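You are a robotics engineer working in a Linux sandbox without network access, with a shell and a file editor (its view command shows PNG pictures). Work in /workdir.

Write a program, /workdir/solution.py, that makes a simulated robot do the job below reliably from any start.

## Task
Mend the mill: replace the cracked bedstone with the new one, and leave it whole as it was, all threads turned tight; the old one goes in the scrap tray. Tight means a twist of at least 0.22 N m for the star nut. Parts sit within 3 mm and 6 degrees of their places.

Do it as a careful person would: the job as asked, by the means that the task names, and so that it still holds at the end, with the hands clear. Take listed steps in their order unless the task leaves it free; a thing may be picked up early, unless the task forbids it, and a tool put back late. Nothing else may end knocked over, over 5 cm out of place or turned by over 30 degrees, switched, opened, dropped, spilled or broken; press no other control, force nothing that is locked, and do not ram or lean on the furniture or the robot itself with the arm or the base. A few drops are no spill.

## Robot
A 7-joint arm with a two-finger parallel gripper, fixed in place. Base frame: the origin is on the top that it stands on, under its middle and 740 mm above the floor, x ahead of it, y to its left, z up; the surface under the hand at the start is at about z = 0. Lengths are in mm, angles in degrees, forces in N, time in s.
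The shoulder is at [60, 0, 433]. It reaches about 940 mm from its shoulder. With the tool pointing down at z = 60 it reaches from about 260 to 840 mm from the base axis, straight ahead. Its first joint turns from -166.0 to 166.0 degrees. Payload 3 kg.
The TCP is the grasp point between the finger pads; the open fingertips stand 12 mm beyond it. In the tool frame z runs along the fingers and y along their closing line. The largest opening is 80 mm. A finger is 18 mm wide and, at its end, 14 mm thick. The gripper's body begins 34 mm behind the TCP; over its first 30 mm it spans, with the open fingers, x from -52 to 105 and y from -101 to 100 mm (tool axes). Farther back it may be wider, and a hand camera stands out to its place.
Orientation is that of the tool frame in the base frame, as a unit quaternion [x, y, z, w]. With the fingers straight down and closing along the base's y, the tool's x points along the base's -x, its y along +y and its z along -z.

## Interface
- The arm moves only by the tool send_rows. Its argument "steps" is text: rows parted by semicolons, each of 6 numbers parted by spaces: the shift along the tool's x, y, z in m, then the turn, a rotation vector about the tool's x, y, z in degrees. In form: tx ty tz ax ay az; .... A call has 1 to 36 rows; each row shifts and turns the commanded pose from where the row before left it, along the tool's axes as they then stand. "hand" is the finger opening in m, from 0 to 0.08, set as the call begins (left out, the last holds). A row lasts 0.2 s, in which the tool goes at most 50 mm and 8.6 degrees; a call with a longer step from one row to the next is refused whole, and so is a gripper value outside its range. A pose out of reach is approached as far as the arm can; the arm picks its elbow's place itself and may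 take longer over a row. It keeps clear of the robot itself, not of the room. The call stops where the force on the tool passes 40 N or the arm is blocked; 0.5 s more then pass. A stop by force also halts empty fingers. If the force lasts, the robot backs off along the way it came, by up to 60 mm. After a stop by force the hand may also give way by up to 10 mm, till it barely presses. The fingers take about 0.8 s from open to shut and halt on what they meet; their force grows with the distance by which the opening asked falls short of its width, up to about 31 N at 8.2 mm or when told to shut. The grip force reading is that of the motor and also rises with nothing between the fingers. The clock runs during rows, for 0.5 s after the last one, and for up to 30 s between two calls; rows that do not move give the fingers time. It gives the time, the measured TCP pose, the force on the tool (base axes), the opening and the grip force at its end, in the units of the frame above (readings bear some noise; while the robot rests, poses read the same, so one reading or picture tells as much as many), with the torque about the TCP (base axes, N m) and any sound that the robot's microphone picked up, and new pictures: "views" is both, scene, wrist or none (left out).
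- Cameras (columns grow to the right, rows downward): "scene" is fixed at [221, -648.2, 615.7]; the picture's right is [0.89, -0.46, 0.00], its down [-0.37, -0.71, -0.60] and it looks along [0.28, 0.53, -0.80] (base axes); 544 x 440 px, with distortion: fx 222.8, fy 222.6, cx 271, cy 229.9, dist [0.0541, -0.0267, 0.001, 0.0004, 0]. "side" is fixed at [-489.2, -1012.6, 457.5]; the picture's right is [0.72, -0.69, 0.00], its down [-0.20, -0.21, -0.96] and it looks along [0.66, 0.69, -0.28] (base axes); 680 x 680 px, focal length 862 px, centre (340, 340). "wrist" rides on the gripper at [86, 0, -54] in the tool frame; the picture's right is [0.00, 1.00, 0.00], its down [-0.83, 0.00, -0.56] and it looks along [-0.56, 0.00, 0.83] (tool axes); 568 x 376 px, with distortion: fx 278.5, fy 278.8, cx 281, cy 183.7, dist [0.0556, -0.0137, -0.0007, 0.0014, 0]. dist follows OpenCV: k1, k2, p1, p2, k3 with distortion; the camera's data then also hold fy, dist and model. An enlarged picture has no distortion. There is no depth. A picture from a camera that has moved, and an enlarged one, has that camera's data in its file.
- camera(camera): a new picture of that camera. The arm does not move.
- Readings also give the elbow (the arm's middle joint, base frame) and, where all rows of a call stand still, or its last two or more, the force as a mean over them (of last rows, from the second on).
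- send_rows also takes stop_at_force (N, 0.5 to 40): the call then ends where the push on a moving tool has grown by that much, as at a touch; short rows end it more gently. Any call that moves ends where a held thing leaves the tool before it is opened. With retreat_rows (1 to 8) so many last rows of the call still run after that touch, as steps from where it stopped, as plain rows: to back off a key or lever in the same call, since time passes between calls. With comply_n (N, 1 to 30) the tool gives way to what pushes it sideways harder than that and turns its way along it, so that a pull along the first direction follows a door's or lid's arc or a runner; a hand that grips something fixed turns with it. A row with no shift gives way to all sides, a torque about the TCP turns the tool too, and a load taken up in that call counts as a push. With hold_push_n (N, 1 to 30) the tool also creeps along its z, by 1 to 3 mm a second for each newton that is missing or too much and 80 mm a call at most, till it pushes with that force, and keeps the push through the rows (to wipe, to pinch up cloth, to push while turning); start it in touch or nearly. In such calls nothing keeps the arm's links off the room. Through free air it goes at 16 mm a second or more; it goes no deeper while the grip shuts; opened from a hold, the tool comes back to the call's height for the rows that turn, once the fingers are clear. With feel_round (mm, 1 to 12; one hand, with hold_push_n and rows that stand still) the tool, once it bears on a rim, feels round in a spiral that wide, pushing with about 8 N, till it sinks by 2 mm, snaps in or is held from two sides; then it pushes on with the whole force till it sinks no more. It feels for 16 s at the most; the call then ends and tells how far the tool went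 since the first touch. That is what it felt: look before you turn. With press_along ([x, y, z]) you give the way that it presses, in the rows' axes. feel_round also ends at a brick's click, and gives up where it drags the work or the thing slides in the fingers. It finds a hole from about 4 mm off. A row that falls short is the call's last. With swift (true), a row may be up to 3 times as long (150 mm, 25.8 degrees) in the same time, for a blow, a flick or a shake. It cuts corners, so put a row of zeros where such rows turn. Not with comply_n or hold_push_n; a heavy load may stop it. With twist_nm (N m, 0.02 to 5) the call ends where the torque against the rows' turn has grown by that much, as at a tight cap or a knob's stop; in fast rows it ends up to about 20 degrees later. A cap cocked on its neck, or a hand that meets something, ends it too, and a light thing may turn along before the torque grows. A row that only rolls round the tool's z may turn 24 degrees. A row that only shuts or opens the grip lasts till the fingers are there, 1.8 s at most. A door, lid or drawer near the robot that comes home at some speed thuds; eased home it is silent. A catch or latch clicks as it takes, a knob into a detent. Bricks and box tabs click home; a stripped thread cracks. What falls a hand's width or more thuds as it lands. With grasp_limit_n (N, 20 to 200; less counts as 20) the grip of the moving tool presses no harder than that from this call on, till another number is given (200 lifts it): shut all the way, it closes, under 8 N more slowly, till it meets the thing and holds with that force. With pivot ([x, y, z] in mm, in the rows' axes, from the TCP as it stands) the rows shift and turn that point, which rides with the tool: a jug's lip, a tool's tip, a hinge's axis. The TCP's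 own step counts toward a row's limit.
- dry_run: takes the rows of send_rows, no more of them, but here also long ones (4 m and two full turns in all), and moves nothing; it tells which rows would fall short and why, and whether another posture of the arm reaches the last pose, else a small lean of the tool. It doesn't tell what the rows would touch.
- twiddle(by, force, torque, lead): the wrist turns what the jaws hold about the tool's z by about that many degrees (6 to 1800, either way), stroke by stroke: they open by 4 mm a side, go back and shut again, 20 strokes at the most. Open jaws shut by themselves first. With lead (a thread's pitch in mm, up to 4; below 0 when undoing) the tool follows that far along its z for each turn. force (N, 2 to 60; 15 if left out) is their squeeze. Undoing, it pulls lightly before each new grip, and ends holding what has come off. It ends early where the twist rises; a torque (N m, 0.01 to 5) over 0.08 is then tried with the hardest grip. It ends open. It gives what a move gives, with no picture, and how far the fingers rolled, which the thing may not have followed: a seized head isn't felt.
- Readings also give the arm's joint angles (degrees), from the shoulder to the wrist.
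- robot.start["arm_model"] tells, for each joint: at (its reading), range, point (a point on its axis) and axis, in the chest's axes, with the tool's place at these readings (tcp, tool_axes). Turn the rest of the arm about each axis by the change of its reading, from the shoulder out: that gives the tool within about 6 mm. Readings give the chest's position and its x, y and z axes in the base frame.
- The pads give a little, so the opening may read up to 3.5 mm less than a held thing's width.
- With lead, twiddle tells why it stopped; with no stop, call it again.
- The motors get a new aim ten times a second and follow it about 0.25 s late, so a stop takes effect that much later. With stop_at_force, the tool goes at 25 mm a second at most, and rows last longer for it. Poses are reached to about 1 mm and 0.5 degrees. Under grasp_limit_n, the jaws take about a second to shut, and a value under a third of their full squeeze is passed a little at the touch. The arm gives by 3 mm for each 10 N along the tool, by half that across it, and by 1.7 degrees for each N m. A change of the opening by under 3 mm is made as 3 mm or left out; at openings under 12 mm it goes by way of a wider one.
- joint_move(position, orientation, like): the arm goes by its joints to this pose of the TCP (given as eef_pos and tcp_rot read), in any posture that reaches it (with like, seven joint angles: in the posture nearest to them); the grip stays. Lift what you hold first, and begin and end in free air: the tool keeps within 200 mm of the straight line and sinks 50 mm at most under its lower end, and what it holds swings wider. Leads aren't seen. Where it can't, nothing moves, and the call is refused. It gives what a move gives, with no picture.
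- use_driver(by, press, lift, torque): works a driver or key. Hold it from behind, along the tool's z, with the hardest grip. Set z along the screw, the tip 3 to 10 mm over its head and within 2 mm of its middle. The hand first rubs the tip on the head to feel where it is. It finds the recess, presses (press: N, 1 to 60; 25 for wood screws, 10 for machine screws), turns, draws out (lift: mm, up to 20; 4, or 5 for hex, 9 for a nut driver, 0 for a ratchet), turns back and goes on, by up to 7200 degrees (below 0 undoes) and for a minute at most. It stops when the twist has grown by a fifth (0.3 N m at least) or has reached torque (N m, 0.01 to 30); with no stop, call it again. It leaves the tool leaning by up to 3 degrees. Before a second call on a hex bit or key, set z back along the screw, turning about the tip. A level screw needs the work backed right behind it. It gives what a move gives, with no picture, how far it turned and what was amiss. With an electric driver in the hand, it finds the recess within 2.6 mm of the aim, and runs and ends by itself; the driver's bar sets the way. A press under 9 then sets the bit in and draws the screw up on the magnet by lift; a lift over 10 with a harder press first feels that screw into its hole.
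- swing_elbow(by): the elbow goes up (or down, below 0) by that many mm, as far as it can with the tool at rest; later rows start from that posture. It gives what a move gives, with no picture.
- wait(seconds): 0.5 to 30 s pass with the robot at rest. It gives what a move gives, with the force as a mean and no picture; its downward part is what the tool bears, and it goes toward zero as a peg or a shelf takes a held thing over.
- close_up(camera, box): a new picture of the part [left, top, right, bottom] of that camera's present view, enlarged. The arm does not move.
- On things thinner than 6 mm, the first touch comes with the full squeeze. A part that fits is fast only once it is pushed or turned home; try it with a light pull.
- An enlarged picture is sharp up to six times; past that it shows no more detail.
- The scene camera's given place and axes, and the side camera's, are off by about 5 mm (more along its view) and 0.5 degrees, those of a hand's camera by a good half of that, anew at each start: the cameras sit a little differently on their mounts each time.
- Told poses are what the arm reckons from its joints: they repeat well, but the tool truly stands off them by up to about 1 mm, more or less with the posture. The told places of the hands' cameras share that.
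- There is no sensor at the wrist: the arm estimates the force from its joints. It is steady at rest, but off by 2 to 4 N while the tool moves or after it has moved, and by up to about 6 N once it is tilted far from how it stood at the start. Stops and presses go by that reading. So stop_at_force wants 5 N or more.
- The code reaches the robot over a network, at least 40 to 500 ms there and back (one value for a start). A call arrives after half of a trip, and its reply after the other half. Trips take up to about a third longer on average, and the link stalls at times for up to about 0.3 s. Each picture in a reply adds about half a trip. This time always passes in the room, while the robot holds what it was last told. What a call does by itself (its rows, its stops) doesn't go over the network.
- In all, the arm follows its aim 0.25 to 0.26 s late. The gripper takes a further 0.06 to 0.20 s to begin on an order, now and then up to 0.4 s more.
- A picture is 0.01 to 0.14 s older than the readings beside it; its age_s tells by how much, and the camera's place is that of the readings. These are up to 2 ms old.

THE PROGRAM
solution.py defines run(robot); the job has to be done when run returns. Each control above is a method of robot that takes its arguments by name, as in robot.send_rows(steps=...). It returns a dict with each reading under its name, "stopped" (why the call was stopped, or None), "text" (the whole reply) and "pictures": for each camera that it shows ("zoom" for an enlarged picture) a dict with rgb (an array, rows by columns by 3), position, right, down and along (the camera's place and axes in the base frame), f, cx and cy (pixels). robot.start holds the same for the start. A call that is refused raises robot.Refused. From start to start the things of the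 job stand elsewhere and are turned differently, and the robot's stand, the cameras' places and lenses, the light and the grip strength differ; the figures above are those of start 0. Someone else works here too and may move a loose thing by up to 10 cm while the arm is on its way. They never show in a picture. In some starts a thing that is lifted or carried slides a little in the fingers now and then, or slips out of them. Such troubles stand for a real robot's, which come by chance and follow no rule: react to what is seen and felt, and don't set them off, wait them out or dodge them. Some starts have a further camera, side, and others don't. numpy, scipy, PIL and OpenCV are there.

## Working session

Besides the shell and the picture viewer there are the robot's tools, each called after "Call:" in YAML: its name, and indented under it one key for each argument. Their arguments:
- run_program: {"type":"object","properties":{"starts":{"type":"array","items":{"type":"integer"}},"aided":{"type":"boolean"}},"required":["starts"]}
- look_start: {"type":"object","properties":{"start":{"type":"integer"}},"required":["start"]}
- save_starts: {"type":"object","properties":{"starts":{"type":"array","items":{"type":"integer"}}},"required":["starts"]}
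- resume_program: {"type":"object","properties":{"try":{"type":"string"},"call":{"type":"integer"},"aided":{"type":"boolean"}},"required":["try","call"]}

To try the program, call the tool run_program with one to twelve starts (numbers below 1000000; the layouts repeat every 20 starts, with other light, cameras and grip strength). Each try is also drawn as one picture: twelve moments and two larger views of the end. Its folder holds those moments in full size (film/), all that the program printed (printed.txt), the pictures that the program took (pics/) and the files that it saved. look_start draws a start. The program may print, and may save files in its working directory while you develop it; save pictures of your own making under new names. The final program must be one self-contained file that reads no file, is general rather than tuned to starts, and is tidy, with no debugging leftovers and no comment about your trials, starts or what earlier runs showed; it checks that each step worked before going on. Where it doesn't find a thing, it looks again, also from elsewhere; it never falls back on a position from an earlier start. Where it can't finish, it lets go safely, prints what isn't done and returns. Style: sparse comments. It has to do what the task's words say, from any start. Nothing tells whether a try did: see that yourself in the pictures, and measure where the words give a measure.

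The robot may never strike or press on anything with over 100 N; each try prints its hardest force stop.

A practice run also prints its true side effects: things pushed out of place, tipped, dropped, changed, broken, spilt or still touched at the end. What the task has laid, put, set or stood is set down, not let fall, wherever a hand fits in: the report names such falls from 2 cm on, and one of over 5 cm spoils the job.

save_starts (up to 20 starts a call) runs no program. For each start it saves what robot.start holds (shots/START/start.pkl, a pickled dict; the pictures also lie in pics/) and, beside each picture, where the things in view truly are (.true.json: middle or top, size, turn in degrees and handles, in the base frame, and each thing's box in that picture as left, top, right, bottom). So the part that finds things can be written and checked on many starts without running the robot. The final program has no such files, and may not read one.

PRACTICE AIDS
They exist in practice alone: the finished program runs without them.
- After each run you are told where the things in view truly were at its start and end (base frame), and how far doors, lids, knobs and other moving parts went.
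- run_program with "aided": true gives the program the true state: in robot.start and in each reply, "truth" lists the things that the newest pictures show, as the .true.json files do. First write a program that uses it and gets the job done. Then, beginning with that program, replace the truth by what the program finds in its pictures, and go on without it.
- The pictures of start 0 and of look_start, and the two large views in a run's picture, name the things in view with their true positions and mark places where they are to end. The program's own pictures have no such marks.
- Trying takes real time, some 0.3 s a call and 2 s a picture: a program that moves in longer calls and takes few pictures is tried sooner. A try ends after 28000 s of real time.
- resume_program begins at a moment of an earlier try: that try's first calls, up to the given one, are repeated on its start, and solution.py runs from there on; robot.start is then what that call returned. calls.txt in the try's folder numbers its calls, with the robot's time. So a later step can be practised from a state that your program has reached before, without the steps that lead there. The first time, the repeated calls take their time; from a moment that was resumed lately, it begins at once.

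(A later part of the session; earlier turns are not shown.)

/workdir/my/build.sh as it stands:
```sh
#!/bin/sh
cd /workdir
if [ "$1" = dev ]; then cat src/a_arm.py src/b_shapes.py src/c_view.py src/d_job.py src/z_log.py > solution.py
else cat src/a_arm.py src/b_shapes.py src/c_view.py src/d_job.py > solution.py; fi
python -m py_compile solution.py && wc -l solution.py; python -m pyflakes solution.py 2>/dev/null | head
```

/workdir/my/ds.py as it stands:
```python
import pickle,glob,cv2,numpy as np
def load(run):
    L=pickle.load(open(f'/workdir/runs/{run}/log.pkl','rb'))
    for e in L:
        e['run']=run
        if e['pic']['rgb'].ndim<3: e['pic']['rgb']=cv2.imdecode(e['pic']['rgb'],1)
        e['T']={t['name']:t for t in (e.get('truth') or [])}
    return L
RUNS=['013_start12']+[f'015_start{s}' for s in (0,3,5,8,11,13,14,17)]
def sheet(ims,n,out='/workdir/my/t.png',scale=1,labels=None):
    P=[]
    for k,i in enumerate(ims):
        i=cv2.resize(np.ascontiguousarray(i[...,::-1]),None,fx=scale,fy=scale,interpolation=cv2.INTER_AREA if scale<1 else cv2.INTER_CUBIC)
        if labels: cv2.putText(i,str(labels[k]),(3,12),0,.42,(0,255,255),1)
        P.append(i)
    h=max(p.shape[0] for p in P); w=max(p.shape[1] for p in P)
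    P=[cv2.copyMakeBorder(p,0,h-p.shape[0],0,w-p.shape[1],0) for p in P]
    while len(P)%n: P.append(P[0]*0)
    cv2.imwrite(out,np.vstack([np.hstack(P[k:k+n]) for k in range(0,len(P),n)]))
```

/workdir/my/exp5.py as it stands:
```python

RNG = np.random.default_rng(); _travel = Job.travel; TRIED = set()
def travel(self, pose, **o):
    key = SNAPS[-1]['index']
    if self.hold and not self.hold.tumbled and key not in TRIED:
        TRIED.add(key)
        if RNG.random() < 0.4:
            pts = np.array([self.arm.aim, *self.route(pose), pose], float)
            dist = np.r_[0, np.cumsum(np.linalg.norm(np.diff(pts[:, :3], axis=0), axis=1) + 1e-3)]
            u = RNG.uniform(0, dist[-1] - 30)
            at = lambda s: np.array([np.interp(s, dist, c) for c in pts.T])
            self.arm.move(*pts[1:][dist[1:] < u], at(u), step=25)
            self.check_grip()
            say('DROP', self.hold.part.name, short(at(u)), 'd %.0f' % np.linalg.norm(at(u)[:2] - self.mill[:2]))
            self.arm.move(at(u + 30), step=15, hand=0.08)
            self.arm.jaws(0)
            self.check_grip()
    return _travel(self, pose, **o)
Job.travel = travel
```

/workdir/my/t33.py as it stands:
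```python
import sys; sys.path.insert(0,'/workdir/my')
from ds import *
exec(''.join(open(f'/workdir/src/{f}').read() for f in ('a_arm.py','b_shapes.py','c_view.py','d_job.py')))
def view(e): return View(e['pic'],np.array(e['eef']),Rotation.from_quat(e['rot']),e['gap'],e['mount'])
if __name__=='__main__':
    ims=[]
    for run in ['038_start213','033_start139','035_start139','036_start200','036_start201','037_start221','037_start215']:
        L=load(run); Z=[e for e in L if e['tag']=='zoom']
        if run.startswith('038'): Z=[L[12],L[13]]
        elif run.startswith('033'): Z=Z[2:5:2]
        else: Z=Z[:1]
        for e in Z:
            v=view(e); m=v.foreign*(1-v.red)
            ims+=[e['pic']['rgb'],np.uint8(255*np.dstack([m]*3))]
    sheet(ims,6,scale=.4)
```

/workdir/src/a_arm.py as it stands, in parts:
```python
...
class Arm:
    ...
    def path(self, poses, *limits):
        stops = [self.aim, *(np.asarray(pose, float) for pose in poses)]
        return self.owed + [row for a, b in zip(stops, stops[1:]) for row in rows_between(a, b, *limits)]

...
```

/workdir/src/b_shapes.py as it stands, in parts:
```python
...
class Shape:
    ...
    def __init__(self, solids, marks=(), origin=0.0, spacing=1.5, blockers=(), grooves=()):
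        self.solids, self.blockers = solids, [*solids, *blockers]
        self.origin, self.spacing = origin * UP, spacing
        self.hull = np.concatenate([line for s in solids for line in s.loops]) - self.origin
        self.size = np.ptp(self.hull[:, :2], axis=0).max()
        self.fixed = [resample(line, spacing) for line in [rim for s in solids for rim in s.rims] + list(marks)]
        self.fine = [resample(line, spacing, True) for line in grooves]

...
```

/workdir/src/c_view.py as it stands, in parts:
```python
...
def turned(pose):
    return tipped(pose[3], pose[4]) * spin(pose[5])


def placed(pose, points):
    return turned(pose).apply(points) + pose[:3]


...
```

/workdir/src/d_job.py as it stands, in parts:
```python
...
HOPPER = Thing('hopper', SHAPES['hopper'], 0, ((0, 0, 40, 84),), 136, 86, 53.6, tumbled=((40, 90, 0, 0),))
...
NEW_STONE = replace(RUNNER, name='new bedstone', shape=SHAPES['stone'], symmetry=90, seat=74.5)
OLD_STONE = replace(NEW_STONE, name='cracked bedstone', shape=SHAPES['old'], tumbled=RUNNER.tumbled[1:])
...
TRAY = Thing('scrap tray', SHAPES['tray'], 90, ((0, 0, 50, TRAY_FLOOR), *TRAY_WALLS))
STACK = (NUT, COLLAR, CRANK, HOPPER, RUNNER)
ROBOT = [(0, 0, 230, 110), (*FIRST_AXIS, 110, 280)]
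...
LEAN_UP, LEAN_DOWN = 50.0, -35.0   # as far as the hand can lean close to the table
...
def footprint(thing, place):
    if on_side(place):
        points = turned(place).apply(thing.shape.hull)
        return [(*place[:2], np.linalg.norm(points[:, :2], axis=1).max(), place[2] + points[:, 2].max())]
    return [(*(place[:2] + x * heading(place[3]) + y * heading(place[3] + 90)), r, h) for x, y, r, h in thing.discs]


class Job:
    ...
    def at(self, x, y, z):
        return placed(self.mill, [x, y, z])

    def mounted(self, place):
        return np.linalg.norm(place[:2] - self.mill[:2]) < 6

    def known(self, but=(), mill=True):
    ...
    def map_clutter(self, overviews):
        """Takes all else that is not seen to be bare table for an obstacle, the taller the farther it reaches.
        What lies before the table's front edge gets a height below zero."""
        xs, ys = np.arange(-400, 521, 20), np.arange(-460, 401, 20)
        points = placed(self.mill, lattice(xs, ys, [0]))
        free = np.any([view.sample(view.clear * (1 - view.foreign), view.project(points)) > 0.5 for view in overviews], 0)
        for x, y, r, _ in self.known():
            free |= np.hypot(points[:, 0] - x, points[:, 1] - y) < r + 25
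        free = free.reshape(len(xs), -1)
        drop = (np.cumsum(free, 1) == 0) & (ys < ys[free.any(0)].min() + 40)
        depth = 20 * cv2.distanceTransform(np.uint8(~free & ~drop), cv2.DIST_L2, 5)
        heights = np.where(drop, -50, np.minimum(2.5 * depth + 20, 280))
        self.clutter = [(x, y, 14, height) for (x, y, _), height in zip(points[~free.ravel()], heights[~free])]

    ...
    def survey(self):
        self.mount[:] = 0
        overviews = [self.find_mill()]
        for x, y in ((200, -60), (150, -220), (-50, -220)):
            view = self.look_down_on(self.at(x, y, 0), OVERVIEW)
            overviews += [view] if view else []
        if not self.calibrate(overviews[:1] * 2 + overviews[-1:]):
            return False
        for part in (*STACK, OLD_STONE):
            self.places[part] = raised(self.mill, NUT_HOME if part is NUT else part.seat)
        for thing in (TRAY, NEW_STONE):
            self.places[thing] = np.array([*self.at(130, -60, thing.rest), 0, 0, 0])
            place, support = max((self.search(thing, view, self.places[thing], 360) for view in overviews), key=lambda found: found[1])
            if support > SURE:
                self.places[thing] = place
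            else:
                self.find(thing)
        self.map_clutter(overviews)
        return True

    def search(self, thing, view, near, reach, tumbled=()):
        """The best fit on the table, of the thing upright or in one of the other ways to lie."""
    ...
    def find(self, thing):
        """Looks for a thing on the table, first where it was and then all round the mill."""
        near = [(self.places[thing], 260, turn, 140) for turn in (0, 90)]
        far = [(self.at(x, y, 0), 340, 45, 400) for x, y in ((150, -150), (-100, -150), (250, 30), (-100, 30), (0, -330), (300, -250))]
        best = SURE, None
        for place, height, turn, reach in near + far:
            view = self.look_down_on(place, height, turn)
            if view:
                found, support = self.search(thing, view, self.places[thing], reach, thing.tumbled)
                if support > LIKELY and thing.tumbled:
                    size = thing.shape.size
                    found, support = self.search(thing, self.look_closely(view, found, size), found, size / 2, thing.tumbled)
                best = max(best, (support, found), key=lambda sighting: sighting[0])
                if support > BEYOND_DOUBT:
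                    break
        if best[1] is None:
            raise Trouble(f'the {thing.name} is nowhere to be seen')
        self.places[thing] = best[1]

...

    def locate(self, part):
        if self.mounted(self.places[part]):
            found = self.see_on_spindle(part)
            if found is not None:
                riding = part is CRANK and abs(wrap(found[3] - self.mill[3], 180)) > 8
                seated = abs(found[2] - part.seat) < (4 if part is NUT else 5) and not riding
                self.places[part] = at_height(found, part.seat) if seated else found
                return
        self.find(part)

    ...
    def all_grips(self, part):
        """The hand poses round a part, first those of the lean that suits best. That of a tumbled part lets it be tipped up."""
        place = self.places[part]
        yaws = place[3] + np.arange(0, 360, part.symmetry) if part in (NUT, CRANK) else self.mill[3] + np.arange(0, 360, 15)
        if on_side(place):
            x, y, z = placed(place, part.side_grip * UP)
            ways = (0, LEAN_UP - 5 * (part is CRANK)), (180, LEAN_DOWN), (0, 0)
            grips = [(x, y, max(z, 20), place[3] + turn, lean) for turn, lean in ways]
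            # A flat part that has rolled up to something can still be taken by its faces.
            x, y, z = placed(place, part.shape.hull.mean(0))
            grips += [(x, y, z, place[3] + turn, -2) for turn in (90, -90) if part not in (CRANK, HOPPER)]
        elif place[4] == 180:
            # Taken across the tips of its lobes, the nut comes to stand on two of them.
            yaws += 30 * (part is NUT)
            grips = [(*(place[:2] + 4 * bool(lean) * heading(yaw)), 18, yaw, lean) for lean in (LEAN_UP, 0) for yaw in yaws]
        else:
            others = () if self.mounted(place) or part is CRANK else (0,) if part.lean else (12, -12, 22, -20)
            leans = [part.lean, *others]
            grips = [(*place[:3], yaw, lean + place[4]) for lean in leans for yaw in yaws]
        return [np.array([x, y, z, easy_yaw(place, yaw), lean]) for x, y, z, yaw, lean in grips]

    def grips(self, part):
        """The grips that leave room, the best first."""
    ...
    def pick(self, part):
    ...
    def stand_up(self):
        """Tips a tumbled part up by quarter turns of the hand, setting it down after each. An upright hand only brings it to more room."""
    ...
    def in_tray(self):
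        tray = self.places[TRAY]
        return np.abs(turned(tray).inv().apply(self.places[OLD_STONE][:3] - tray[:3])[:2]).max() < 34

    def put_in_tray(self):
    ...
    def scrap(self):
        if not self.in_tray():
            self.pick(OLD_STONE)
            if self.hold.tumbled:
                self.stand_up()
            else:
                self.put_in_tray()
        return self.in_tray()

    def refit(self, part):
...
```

View /workdir/my/t.png

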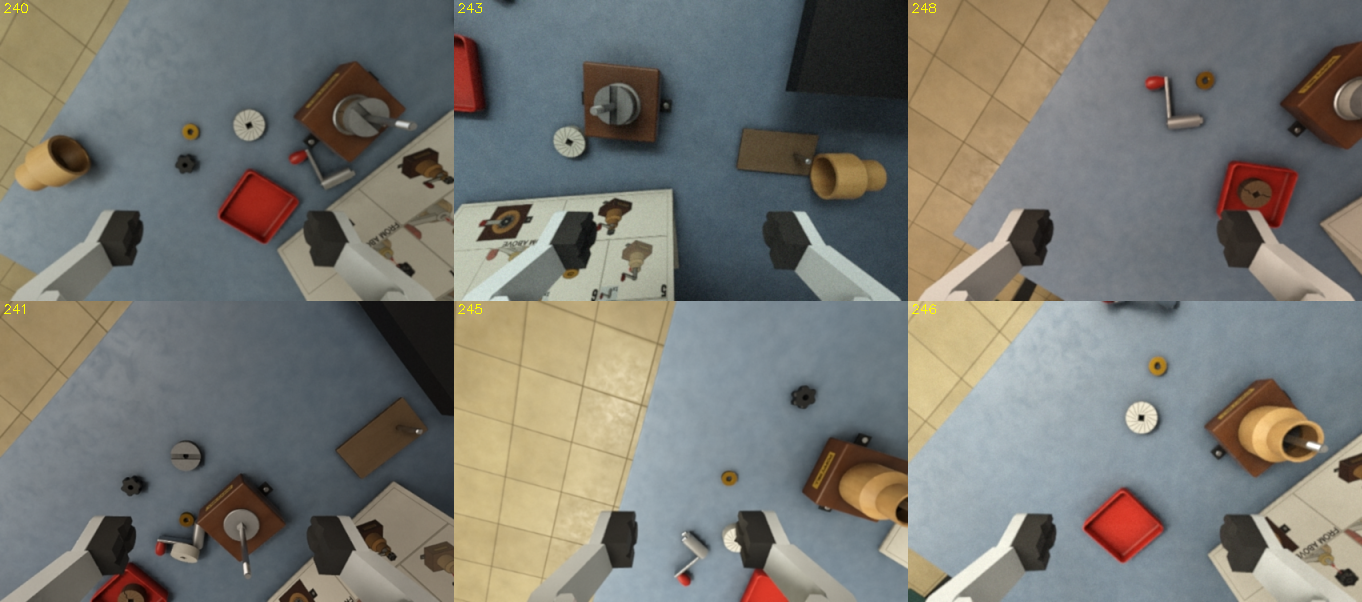

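```bash
cd /workdir && f=runs/041_start248/trace.txt; n=$(grep -n "DROP hopper" $f | cut -d: -f1); sed -n "$n,\$p" $f | grep -v "s views\|s step" | cut -c1-170 | awk 'NR>20' | head -40; python - <<'EOF'
import sys; sys.path.insert(0,'/workdir/my')
from ds import *
L=load('041_start248')
sheet([e['pic']['rgb'] for e in L[-12:]],4,scale=.55)
EOF
```

```text
      PIC 50 zoom
      SEARCH hopper [210.3,296.4,86.0,-4.3,0.0,0.0] support 0.50 ERR [-2.7,8.4,-5.0] yaw -17.3 true tilt 9
      SEARCH hopper [198.3,336.2,40.0,106.2,90.0,0.0] support 0.47 ERR [-2.4,5.9,-7.0] yaw 3.2 true tilt 9
      PIC 51
      SEARCH hopper [654.0,345.7,86.0,-4.3,0.0,0.0] support 0.25 ERR [441.0,57.7,-5.0] yaw -17.3 true tilt 9
      SEARCH hopper [685.7,366.0,40.0,350.0,90.0,0.0] support 0.29 ERR [429.4,85.6,-7.0] yaw -23.0 true tilt 9
      PIC 52
      SEARCH hopper [210.5,293.9,86.0,-4.3,0.0,0.0] support 0.64 ERR [-2.5,5.9,-5.0] yaw -17.3 true tilt 9
      SEARCH hopper [185.9,328.1,40.0,122.7,90.0,0.0] support 0.45 ERR [-3.3,3.0,-7.0] yaw 19.7 true tilt 9
      PIC 53 zoom
      SEARCH hopper [209.1,292.7,86.0,-4.3,0.0,0.0] support 0.53 ERR [-3.9,4.7,-5.0] yaw -17.3 true tilt 9
      SEARCH hopper [187.3,327.6,40.0,121.5,90.0,0.0] support 0.36 ERR [-2.7,2.1,-7.0] yaw 18.5 true tilt 9
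      PIC 54
      SEARCH hopper [649.7,-215.9,86.0,-4.3,0.0,0.0] support -0.03 ERR [436.7,-503.9,-5.0] yaw -17.3 true tilt 9
      SEARCH hopper [599.0,217.3,40.0,164.6,90.0,0.0] support 0.25 ERR [428.4,-82.4,-7.0] yaw -28.4 true tilt 9
      PIC 55
      SEARCH hopper [646.6,344.0,86.0,-4.3,0.0,0.0] support 0.30 ERR [433.6,56.0,-5.0] yaw -17.3 true tilt 9
      SEARCH hopper [652.5,328.7,40.0,267.0,90.0,0.0] support 0.49 ERR [441.8,84.7,-7.0] yaw -16.0 true tilt 9
      PIC 56 zoom
      SEARCH hopper [631.3,344.0,86.0,-93.0,0.0,0.0] support 0.15 ERR [418.3,56.0,-5.0] yaw -16.0 true tilt 9
      SEARCH hopper [684.6,342.5,40.0,-5.3,90.0,0.0] support 0.41 ERR [427.8,58.6,-7.0] yaw -18.3 true tilt 9
    < find None [209.1,292.7,86.0,-4.3,0.0,0.0]
  < locate None [209.1,292.7,86.0,-4.3,0.0,0.0]
< recover None 
> refit hopper
  > pick hopper
    > approach hopper
      > reachable ()
      <! reachable OutOfReach('no safe pose is within reach')
    <! approach OutOfReach('no safe pose is within reach')
  <! pick OutOfReach('no safe pose is within reach')
<! refit OutOfReach('no safe pose is within reach')
> refit hopper
  > pick hopper
    > approach hopper
      > reachable ()
      <! reachable OutOfReach('no safe pose is within reach')
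    <! approach OutOfReach('no safe pose is within reach')
  <! pick OutOfReach('no safe pose is within reach')
<! refit OutOfReach('no safe pose is within reach')
```

View /workdir/my/t.png

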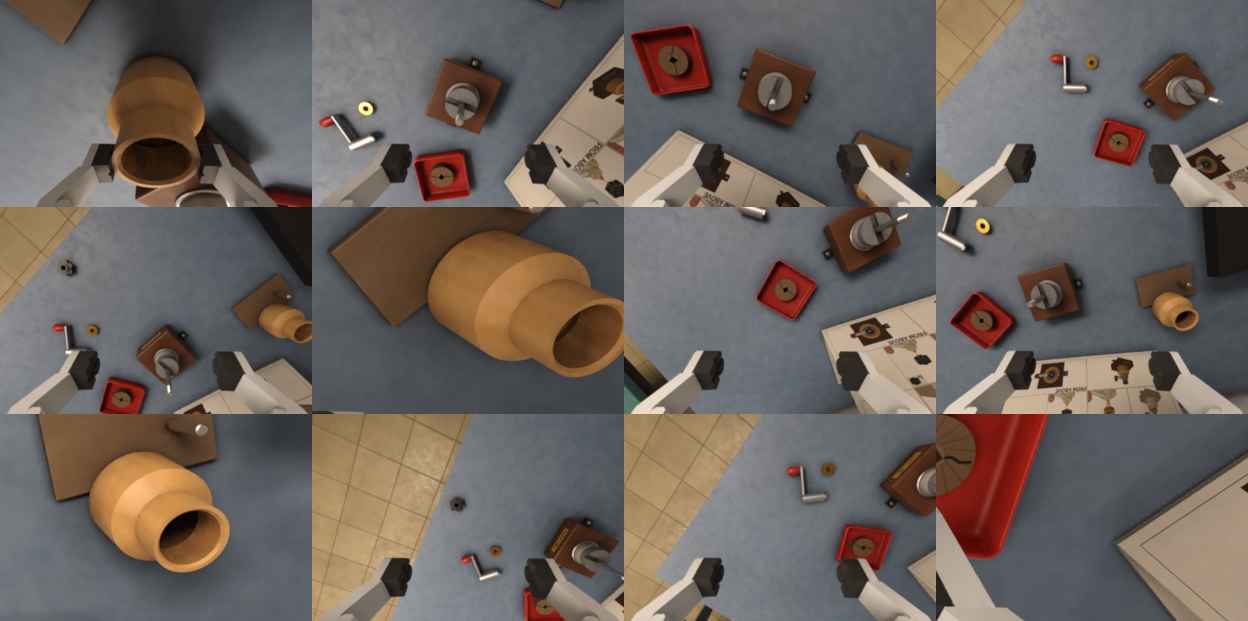

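```bash
cd /workdir && python - <<'EOF'
def sub(f,a,b,n=1):
    s=open(f).read(); assert s.count(a)==n,(a,s.count(a)); open(f,'w').write(s.replace(a,b))
d='src/d_job.py'; b='src/b_shapes.py'
sub(b,"np.concatenate([line for s in solids for line in s.loops]) - self.origin","np.concatenate([line for s in solids for a, b in zip(s.loops, s.loops[1:]) for line in np.linspace(a, b, 8)]) - self.origin")
sub(d,"""        points = turned(place).apply(thing.shape.hull)
        return [(*place[:2], np.linalg.norm(points[:, :2], axis=1).max(), place[2] + points[:, 2].max())]
""","""        points = placed(place, thing.shape.hull)
        return [(x, y, 7, points[:, 2].max()) for x, y in 10 * np.unique(np.round(points[:, :2] / 10), axis=0)]
""")
sub(d,"(180, LEAN_DOWN), (0, 0)\n","(180, LEAN_DOWN), (0, 0), (180, -2)\n")
sub(d,"""    def mounted(self, place):
        return np.linalg.norm(place[:2] - self.mill[:2]) < 6
""","""    def mounted(self, place, within=6):
        return np.linalg.norm(place[:2] - self.mill[:2]) < within
""")
sub(d,"""    def locate(self, part):
        if self.mounted(self.places[part]):""","""    def locate(self, part):
        if self.mounted(self.places[part], within=80):""")
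sub(d,"""        heights = np.where(drop, -50, np.minimum(2.5 * depth + 20, 280))
""","""        bulky = cv2.dilate(depth, np.ones((9, 9))) > 70
        heights = np.where(drop, -50, np.minimum(2.5 * depth + 20, np.where(bulky, 280, 60)))
""")
sub(d,"""        if not self.in_tray():
            self.pick(OLD_STONE)
            if self.hold.tumbled:
                self.stand_up()
            else:
                self.put_in_tray()
        return self.in_tray()
""","""        \"\"\"A stone that has slipped into the tray is laid down anew, if the hand fits round it.\"\"\"
        if not self.hold and self.in_tray() and not any(map(self.reaches, self.grips(OLD_STONE))):
            return True
        self.pick(OLD_STONE)
        if self.hold.tumbled:
            self.stand_up()
            return False
        self.put_in_tray()
        return self.in_tray()
""")
EOF
cat > my/t38.py <<'EOF'
import sys; sys.path.insert(0,'/workdir/my')
from t33 import *
TH={t.name:t for t in (*STACK,OLD_STONE,NEW_STONE,TRAY)}
ims=[]
for run in sys.argv[1:]:
    run=run.split('/')[-1]
    L=load(run); s=[s for s in pickle.load(open(f'/workdir/runs/{run}/snaps.pkl','rb')) if s['index']==1][0]
    E=[e for e in L if e['clock']<=s['clock'] and e['tag']=='look_down_on'][-4:]
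    for e in E: e['mount']=s['mount']
    j=Job.__new__(Job); j.mill=s['mill']; j.places={TH[n]:p for n,p in s['places'].items()}; j.map_clutter([view(e) for e in E])
    im=np.full((220,235,3),255,np.uint8); loc=lambda p:tuple(np.int32((turned(j.mill).inv().apply(np.r_[p[:2],0]-j.mill[:3])[:2]*[1,-1]+[410,410])/4).tolist())
    for x,y,r,h in j.clutter: cv2.circle(im,loc([x,y]),3,(200,200,255) if h<0 else (0,200,0) if h<=60 else (int(255-h*.9),0,0),-1)
    for x,y,r,h in j.known()+ROBOT: cv2.circle(im,loc([x,y]),int(r/4),(0,0,255),1)
    for e in L:
        for n in ('leaflet','peg board'):
            if n in e['T']: cv2.circle(im,loc(e['T'][n]['centre']),3,(255,200,0),-1)
    ims.append(im)
sheet(ims,5,labels=[r[-3:] for r in sys.argv[1:]])
EOF
python my/t38.py runs/036_* runs/037_start21[2-9]
```

```text
(no output)
```

View /workdir/my/t.png

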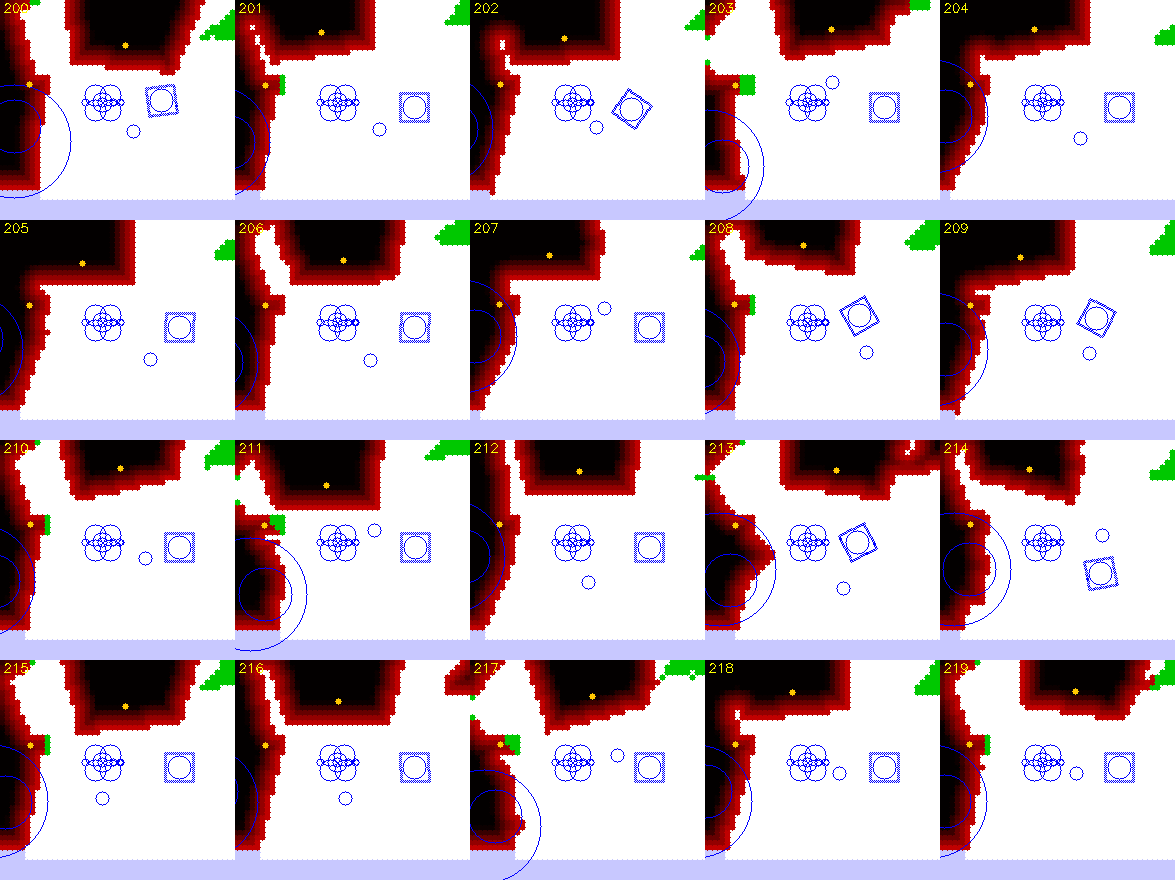

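```bash
cd /workdir && python - <<'EOF'
def sub(f,a,b,n=1):
    s=open(f).read(); assert s.count(a)==n,(a,s.count(a)); open(f,'w').write(s.replace(a,b))
d='src/d_job.py'
sub(d,"for x, y in ((200, -60), (150, -220), (-50, -220)):","for x, y in ((200, -60), (150, -220), (-250, -130), (-50, -220)):")
sub(d,"""        far = [(self.at(x, y, 0), 340, 45, 400) for x, y in ((150, -150), (-100, -150), (250, 30), (-100, 30), (0, -330), (300, -250))]
""","""        far = [(np.r_[self.at(x, y, 0), self.places[thing][3:]], 340, 45, 350)
               for x, y in ((150, -150), (-100, -150), (-100, 30), (250, 30), (300, -250), (0, -330), (-280, -250))]
""")
sub(d,"found, support = self.search(thing, view, self.places[thing], reach, thing.tumbled)","found, support = self.search(thing, view, place, reach, thing.tumbled)")
sub('my/t38.py',"[-4:]","[-5:]"); sub('my/t36.py',"[-4:]","[-5:]")
sub('my/exp5.py',"if RNG.random() < 0.4:","if RNG.random() < (0.1 if self.hold.part is HOPPER else 0.7 if self.hold.part is OLD_STONE else 0.4):")
sub('my/exp5.py',"u = RNG.uniform(0, dist[-1] - 30)","u = RNG.uniform(dist[-1] * 0.5 * (self.hold.part is OLD_STONE), dist[-1] - 30)")
EOF
my/build.sh dev && cat my/exp5.py >> solution.py
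```

```text
1441 solution.py
```

Call:
run_program:
  starts: [250,251,252,253,254,255,256,257,258,259]
  aided: true

```text
start 250: the program ran to its end; ended at 865 s after 427 calls; force stops 0; side effects: none; picture: runs/042_start250/film.png
truly, at the start (base frame, mm): new bedstone middle [670.0, 93.0, 9.0], turned -153.0 degrees; mill hopper middle [500.0, 158.0, 92.0], turned 0.0 degrees; mill crank middle [537.0, 158.0, 132.0], turned 0.0 degrees; brass collar middle [500.0, 158.0, 150.0], turned 0.0 degrees; star nut middle [500.0, 158.0, 164.0], turned 0.0 degrees; scrap tray top [810.0, 138.0, 4.0], turned 0.0 degrees
truly, at the end (base frame, mm): new bedstone middle [500.0, 158.0, 64.0], turned 90.0 degrees; runner stone middle [500.0, 158.0, 82.0], turned 0.0 degrees; mill hopper middle [499.0, 159.0, 92.0], turned 0.0 degrees; mill crank middle [536.0, 158.0, 132.0], turned -1.0 degrees; brass collar middle [499.0, 159.0, 150.0], turned 3.0 degrees; star nut middle [500.0, 158.0, 164.0], turned -15.0 degrees; cracked bedstone middle [810.0, 139.0, 13.0], turned 156.0 degrees; scrap tray top [811.0, 138.0, 4.0], turned 0.0 degrees; leaflet middle [570.0, 455.0, 133.0], turned 12.0 degrees; peg board middle [210.0, 228.0, 27.0], turned 0.0 degrees; scrap tray middle [811.0, 138.0, 13.0], turned 0.0 degrees
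The mill is mended.

start 251: the program ran to its end; ended at 387 s after 160 calls; force stops 0; side effects: none; picture: runs/042_start251/film.png
truly, at the start (base frame, mm): new bedstone middle [498.0, 256.0, 9.0], turned -165.0 degrees; runner stone middle [350.0, 208.0, 81.0], turned 0.0 degrees; mill hopper middle [350.0, 208.0, 92.0], turned 0.0 degrees; mill crank middle [386.0, 208.0, 132.0], turned 0.0 degrees; brass collar middle [350.0, 208.0, 150.0], turned 0.0 degrees; star nut middle [350.0, 208.0, 164.0], turned 0.0 degrees; scrap tray top [660.0, 188.0, 4.0], turned 0.0 degrees; leaflet middle [308.0, 438.0, 133.0], turned -2.0 degrees
truly, at the end (base frame, mm): new bedstone middle [498.0, 256.0, 9.0], turned -165.0 degrees; mill hopper middle [350.0, 208.0, 92.0], turned 0.0 degrees; mill crank middle [670.0, 178.0, 25.0], turned -68.0 degrees; brass collar middle [519.0, 16.0, 4.0], turned -45.0 degrees; star nut middle [514.0, 68.0, 10.0], turned -11.0 degrees; scrap tray top [660.0, 202.0, 4.0], turned -1.0 degrees
Stopped: the crank is nowhere to be seen. Not done: taking off the crank, taking off the hopper, taking off the runner stone, scrapping the cracked bedstone, fitting the new bedstone, fitting the runner stone, fitting the hopper, fitting the crank, fitting the collar, fitting the star nut, screwing the star nut down, tightening the star nut.

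start 252: the program crashed; ended at 876 s after 468 calls; force stops 1, the hardest at 40 N; side effects: scrap tray was pushed out of place; pm crank is still touched; pm runner was dropped, not set down; pm crank was dropped, not set down; picture: runs/042_start252/film.png
truly, at the start (base frame, mm): new bedstone middle [563.0, -103.0, 9.0], turned -100.0 degrees; runner stone middle [500.0, 58.0, 81.0], turned 0.0 degrees; mill hopper middle [500.0, 58.0, 92.0], turned 0.0 degrees; mill crank middle [537.0, 58.0, 132.0], turned 0.0 degrees; brass collar middle [500.0, 58.0, 150.0], turned 0.0 degrees; star nut middle [500.0, 58.0, 164.0], turned 0.0 degrees; scrap tray top [810.0, 38.0, 4.0], turned 0.0 degrees
truly, at the end (base frame, mm): new bedstone middle [500.0, 59.0, 64.0], turned -90.0 degrees; runner stone middle [501.0, 58.0, 82.0], turned -178.0 degrees; mill hopper middle [507.0, 58.0, 94.0], turned 3.0 degrees; mill crank middle [524.0, 87.0, 237.0], turned 51.0 degrees; brass collar middle [730.0, -159.0, 4.0], turned -45.0 degrees; star nut middle [702.0, -99.0, 10.0], turned 62.0 degrees; cracked bedstone middle [324.0, 77.0, 13.0], turned -42.0 degrees; scrap tray top [355.0, 99.0, 4.0], turned -96.0 degrees; scrap tray middle [355.0, 99.0, 13.0], turned -96.0 degrees; leaflet middle [527.0, 339.0, 133.0], turned 0.0 degrees; peg board middle [210.0, 128.0, 27.0], turned 0.0 degrees
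Traceback (most recent call last):
  File "solution.py", line 1439, in run
    try: _run(robot)
         ~~~~^^^^^^^
  File "solution.py", line 1340, in run
    job.persist(*step)
    ~~~~~~~~~~~^^^^^^^
  File "solution.py", line 1430, in persist
    return _persist(self, step, *a)
  File "solution.py", line 1197, in persist
    if step(*arguments):
       ~~~~^^^^^^^^^^^^
  File "solution.py", line 1365, in g
    try: r = f(self, *a, **k)
             ~^^^^^^^^^^^^^^^
  File "solution.py", line 1306, in refit
    self.put_on()
    ~~~~~~~~~~~^^
  File "solution.py", line 1365, in g
    try: r = f(self, *a, **k)
             ~^^^^^^^^^^^^^^^
  File "solution.py", line 1168, in put_on
    self.travel(raised(pose, rise + 25))
    ~~~~~~~~~~~^^^^^^^^^^^^^^^^^^^^^^^^^
  File "solution.py", line 1451, in travel
    u = RNG.uniform(dist[-1] * 0.5 * (self.hold.part is OLD_STONE), dist[-1] - 30)
  File "numpy/random/_generator.pyx", line 1098, in numpy.random._generator.Generator.uniform
  File "numpy/random/_common.pyx", line 635, in numpy.random._common.cont
  File "numpy/random/_common.pyx", line 433, in numpy.random._common.check_constraint
ValueError: high - low < 0

start 253: the program ran to its end; ended at 902 s after 485 calls; force stops 0; side effects: none; picture: runs/042_start253/film.png
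truly, at the start (base frame, mm): new bedstone middle [401.0, 296.0, 9.0], turned -160.0 degrees; runner stone middle [171.0, 324.0, 81.0], turned 45.0 degrees; mill hopper middle [171.0, 324.0, 92.0], turned 45.0 degrees; mill crank middle [197.0, 350.0, 132.0], turned 45.0 degrees; brass collar middle [171.0, 324.0, 150.0], turned 45.0 degrees; star nut middle [171.0, 324.0, 164.0], turned 45.0 degrees; scrap tray top [313.0, 467.0, 4.0], turned -108.0 degrees
truly, at the end (base frame, mm): new bedstone middle [172.0, 324.0, 64.0], turned -135.0 degrees; runner stone middle [172.0, 323.0, 82.0], turned 45.0 degrees; mill hopper middle [172.0, 324.0, 92.0], turned 46.0 degrees; mill crank middle [197.0, 349.0, 132.0], turned 44.0 degrees; brass collar middle [171.0, 323.0, 150.0], turned 44.0 degrees; star nut middle [171.0, 324.0, 164.0], turned 24.0 degrees; cracked bedstone middle [313.0, 467.0, 13.0], turned 101.0 degrees; scrap tray top [312.0, 467.0, 4.0], turned -108.0 degrees; scrap tray middle [312.0, 467.0, 13.0], turned -108.0 degrees; leaflet middle [50.0, 610.0, 133.0], turned 37.0 degrees; peg board middle [-83.0, 169.0, 27.0], turned 45.0 degrees
The mill is mended.

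start 254: the program ran to its end; ended at 1206 s after 611 calls; force stops 0; side effects: scrap tray was pushed out of place; pm runner was dropped, not set down; pm crank was dropped, not set down; pm hopper was dropped, not set down; picture: runs/042_start254/film.png
truly, at the start (base frame, mm): new bedstone middle [591.0, 137.0, 9.0], turned 67.0 degrees; runner stone middle [350.0, 108.0, 81.0], turned 0.0 degrees; mill hopper middle [350.0, 108.0, 92.0], turned 0.0 degrees; mill crank middle [387.0, 108.0, 132.0], turned 0.0 degrees; brass collar middle [350.0, 108.0, 150.0], turned 0.0 degrees; star nut middle [350.0, 108.0, 164.0], turned 0.0 degrees; scrap tray top [585.0, -18.0, 4.0], turned -80.0 degrees
truly, at the end (base frame, mm): new bedstone middle [350.0, 108.0, 64.0], turned 87.0 degrees; mill hopper middle [350.0, 108.0, 92.0], turned 1.0 degrees; mill crank middle [683.0, 124.0, 11.0], turned -135.0 degrees; brass collar middle [449.0, 122.0, 4.0], turned -9.0 degrees; star nut middle [602.0, 369.0, 10.0], turned -5.0 degrees; cracked bedstone middle [586.0, -20.0, 13.0], turned 79.0 degrees; scrap tray top [607.0, 4.0, 4.0], turned 25.0 degrees; scrap tray middle [607.0, 4.0, 13.0], turned 25.0 degrees
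Stopped: a step fails again and again. Not done: fitting the crank, fitting the collar, fitting the star nut, screwing the star nut down, tightening the star nut.

start 255: the program ran to its end; ended at 492 s after 254 calls; force stops 0; side effects: pm worn was dropped, not set down; picture: runs/042_start255/film.png
truly, at the start (base frame, mm): new bedstone middle [450.0, 15.0, 9.0], turned 105.0 degrees; runner stone middle [450.0, 158.0, 81.0], turned 0.0 degrees; mill hopper middle [450.0, 158.0, 92.0], turned 0.0 degrees; mill crank middle [487.0, 158.0, 132.0], turned 0.0 degrees; brass collar middle [450.0, 158.0, 150.0], turned 0.0 degrees; star nut middle [450.0, 158.0, 164.0], turned 0.0 degrees; scrap tray top [760.0, 138.0, 4.0], turned 0.0 degrees; leaflet middle [542.0, 384.0, 133.0], turned 6.0 degrees
truly, at the end (base frame, mm): new bedstone middle [450.0, 15.0, 9.0], turned 105.0 degrees; runner stone middle [562.0, 58.0, 9.0], turned 90.0 degrees; mill hopper middle [743.0, -121.0, 42.0], turned -45.0 degrees; mill crank middle [577.0, -106.0, 20.0], turned -45.0 degrees; brass collar middle [712.0, -31.0, 4.0], turned -45.0 degrees; star nut middle [651.0, -2.0, 10.0], turned 61.0 degrees; cracked bedstone middle [772.0, 150.0, 13.0], turned -40.0 degrees; scrap tray top [767.0, 137.0, 4.0], turned 2.0 degrees; scrap tray middle [767.0, 137.0, 13.0], turned 2.0 degrees; leaflet middle [542.0, 384.0, 133.0], turned 6.0 degrees
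Stopped: the fingers do not get round the cracked bedstone. Not done: scrapping the cracked bedstone, fitting the new bedstone, fitting the runner stone, fitting the hopper, fitting the crank, fitting the collar, fitting the star nut, screwing the star nut down, tightening the star nut.

start 256: the program ran to its end; ended at 921 s after 493 calls; force stops 0; side effects: none; picture: runs/042_start256/film.png
truly, at the start (base frame, mm): new bedstone middle [421.0, -404.0, 9.0], turned -120.0 degrees; runner stone middle [501.0, -277.0, 81.0], turned -45.0 degrees; mill hopper middle [501.0, -277.0, 92.0], turned -45.0 degrees; mill crank middle [526.0, -303.0, 132.0], turned -45.0 degrees; brass collar middle [501.0, -277.0, 150.0], turned -45.0 degrees; star nut middle [501.0, -277.0, 164.0], turned -45.0 degrees; scrap tray top [706.0, -511.0, 4.0], turned -45.0 degrees; leaflet middle [677.0, -107.0, 133.0], turned -48.0 degrees; peg board middle [345.0, -23.0, 27.0], turned -45.0 degrees
truly, at the end (base frame, mm): new bedstone middle [500.0, -277.0, 64.0], turned 135.0 degrees; runner stone middle [500.0, -278.0, 82.0], turned -45.0 degrees; mill hopper middle [501.0, -278.0, 92.0], turned -38.0 degrees; mill crank middle [526.0, -303.0, 132.0], turned -45.0 degrees; brass collar middle [500.0, -277.0, 150.0], turned -45.0 degrees; star nut middle [501.0, -277.0, 164.0], turned -5.0 degrees; cracked bedstone middle [704.0, -511.0, 13.0], turned -75.0 degrees; scrap tray top [706.0, -511.0, 4.0], turned -45.0 degrees; leaflet middle [677.0, -107.0, 133.0], turned -48.0 degrees; peg board middle [345.0, -23.0, 27.0], turned -45.0 degrees; scrap tray middle [706.0, -511.0, 13.0], turned -45.0 degrees
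The mill is mended.

start 257: the program ran to its end; ended at 581 s after 348 calls; force stops 0; side effects: none; picture: runs/042_start257/film.png
truly, at the start (base frame, mm): new bedstone middle [574.0, -173.0, 9.0], turned 73.0 degrees; runner stone middle [430.0, -65.0, 81.0], turned -45.0 degrees; mill hopper middle [430.0, -65.0, 92.0], turned -45.0 degrees; mill crank middle [456.0, -91.0, 132.0], turned -45.0 degrees; brass collar middle [430.0, -65.0, 150.0], turned -45.0 degrees; star nut middle [430.0, -65.0, 164.0], turned -45.0 degrees; scrap tray top [635.0, -299.0, 4.0], turned -45.0 degrees
truly, at the end (base frame, mm): new bedstone middle [430.0, -66.0, 64.0], turned 46.0 degrees; runner stone middle [397.0, -212.0, 9.0], turned -15.0 degrees; mill hopper middle [397.0, -426.0, 42.0], turned -90.0 degrees; mill crank middle [538.0, -438.0, 20.0], turned -45.0 degrees; brass collar middle [474.0, -335.0, 4.0], turned -87.0 degrees; star nut middle [412.0, -279.0, 10.0], turned -5.0 degrees; cracked bedstone middle [639.0, -298.0, 13.0], turned 109.0 degrees; scrap tray top [640.0, -303.0, 4.0], turned -44.0 degrees; scrap tray middle [640.0, -303.0, 13.0], turned -44.0 degrees; leaflet middle [670.0, 65.0, 133.0], turned -31.0 degrees
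Stopped: the fingers do not get round the runner stone. Not done: fitting the runner stone, fitting the hopper, fitting the crank, fitting the collar, fitting the star nut, screwing the star nut down, tightening the star nut.

start 258: the program ran to its end; ended at 1020 s after 624 calls; force stops 1, the hardest at 40 N; side effects: pm runner was dropped, not set down; pm crank was dropped, not set down; picture: runs/042_start258/film.png
truly, at the start (base frame, mm): new bedstone middle [489.0, -330.0, 9.0], turned -154.0 degrees; runner stone middle [430.0, -207.0, 81.0], turned -45.0 degrees; mill hopper middle [430.0, -207.0, 92.0], turned -45.0 degrees; mill crank middle [456.0, -232.0, 132.0], turned -45.0 degrees; brass collar middle [430.0, -207.0, 150.0], turned -45.0 degrees; star nut middle [430.0, -207.0, 164.0], turned -45.0 degrees; scrap tray top [635.0, -440.0, 4.0], turned -45.0 degrees
truly, at the end (base frame, mm): new bedstone middle [430.0, -207.0, 64.0], turned -135.0 degrees; runner stone middle [430.0, -207.0, 82.0], turned -45.0 degrees; mill hopper middle [431.0, -205.0, 92.0], turned -45.0 degrees; mill crank middle [456.0, -232.0, 131.0], turned -45.0 degrees; brass collar middle [424.0, -264.0, 54.0], turned 114.0 degrees; star nut middle [373.0, -420.0, 10.0], turned -30.0 degrees; cracked bedstone middle [632.0, -440.0, 13.0], turned 102.0 degrees; scrap tray top [635.0, -440.0, 4.0], turned -45.0 degrees
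Stopped: the collar is nowhere to be seen. Not done: fitting the collar, fitting the star nut, screwing the star nut down, tightening the star nut.

start 259: the program ran to its end; ended at 977 s after 511 calls; force stops 0; side effects: none; picture: runs/042_start259/film.png
truly, at the start (base frame, mm): new bedstone middle [584.0, 113.0, 9.0], turned -90.0 degrees; runner stone middle [450.0, 158.0, 81.0], turned 0.0 degrees; mill hopper middle [450.0, 158.0, 92.0], turned 0.0 degrees; mill crank middle [487.0, 158.0, 132.0], turned 0.0 degrees; brass collar middle [450.0, 158.0, 150.0], turned 0.0 degrees; star nut middle [450.0, 158.0, 164.0], turned 0.0 degrees; scrap tray top [760.0, 138.0, 4.0], turned 0.0 degrees; leaflet middle [583.0, 444.0, 133.0], turned -8.0 degrees
truly, at the end (base frame, mm): new bedstone middle [450.0, 158.0, 64.0], turned -180.0 degrees; runner stone middle [450.0, 158.0, 82.0], turned 0.0 degrees; mill hopper middle [451.0, 159.0, 92.0], turned 0.0 degrees; mill crank middle [487.0, 158.0, 132.0], turned 0.0 degrees; brass collar middle [450.0, 158.0, 150.0], turned 11.0 degrees; star nut middle [450.0, 158.0, 164.0], turned -17.0 degrees; cracked bedstone middle [759.0, 143.0, 13.0], turned -45.0 degrees; scrap tray top [760.0, 138.0, 4.0], turned 0.0 degrees; leaflet middle [583.0, 444.0, 133.0], turned -8.0 degrees; peg board middle [160.0, 228.0, 27.0], turned 0.0 degrees; scrap tray middle [760.0, 138.0, 13.0], turned 0.0 degrees
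The mill is mended.
```

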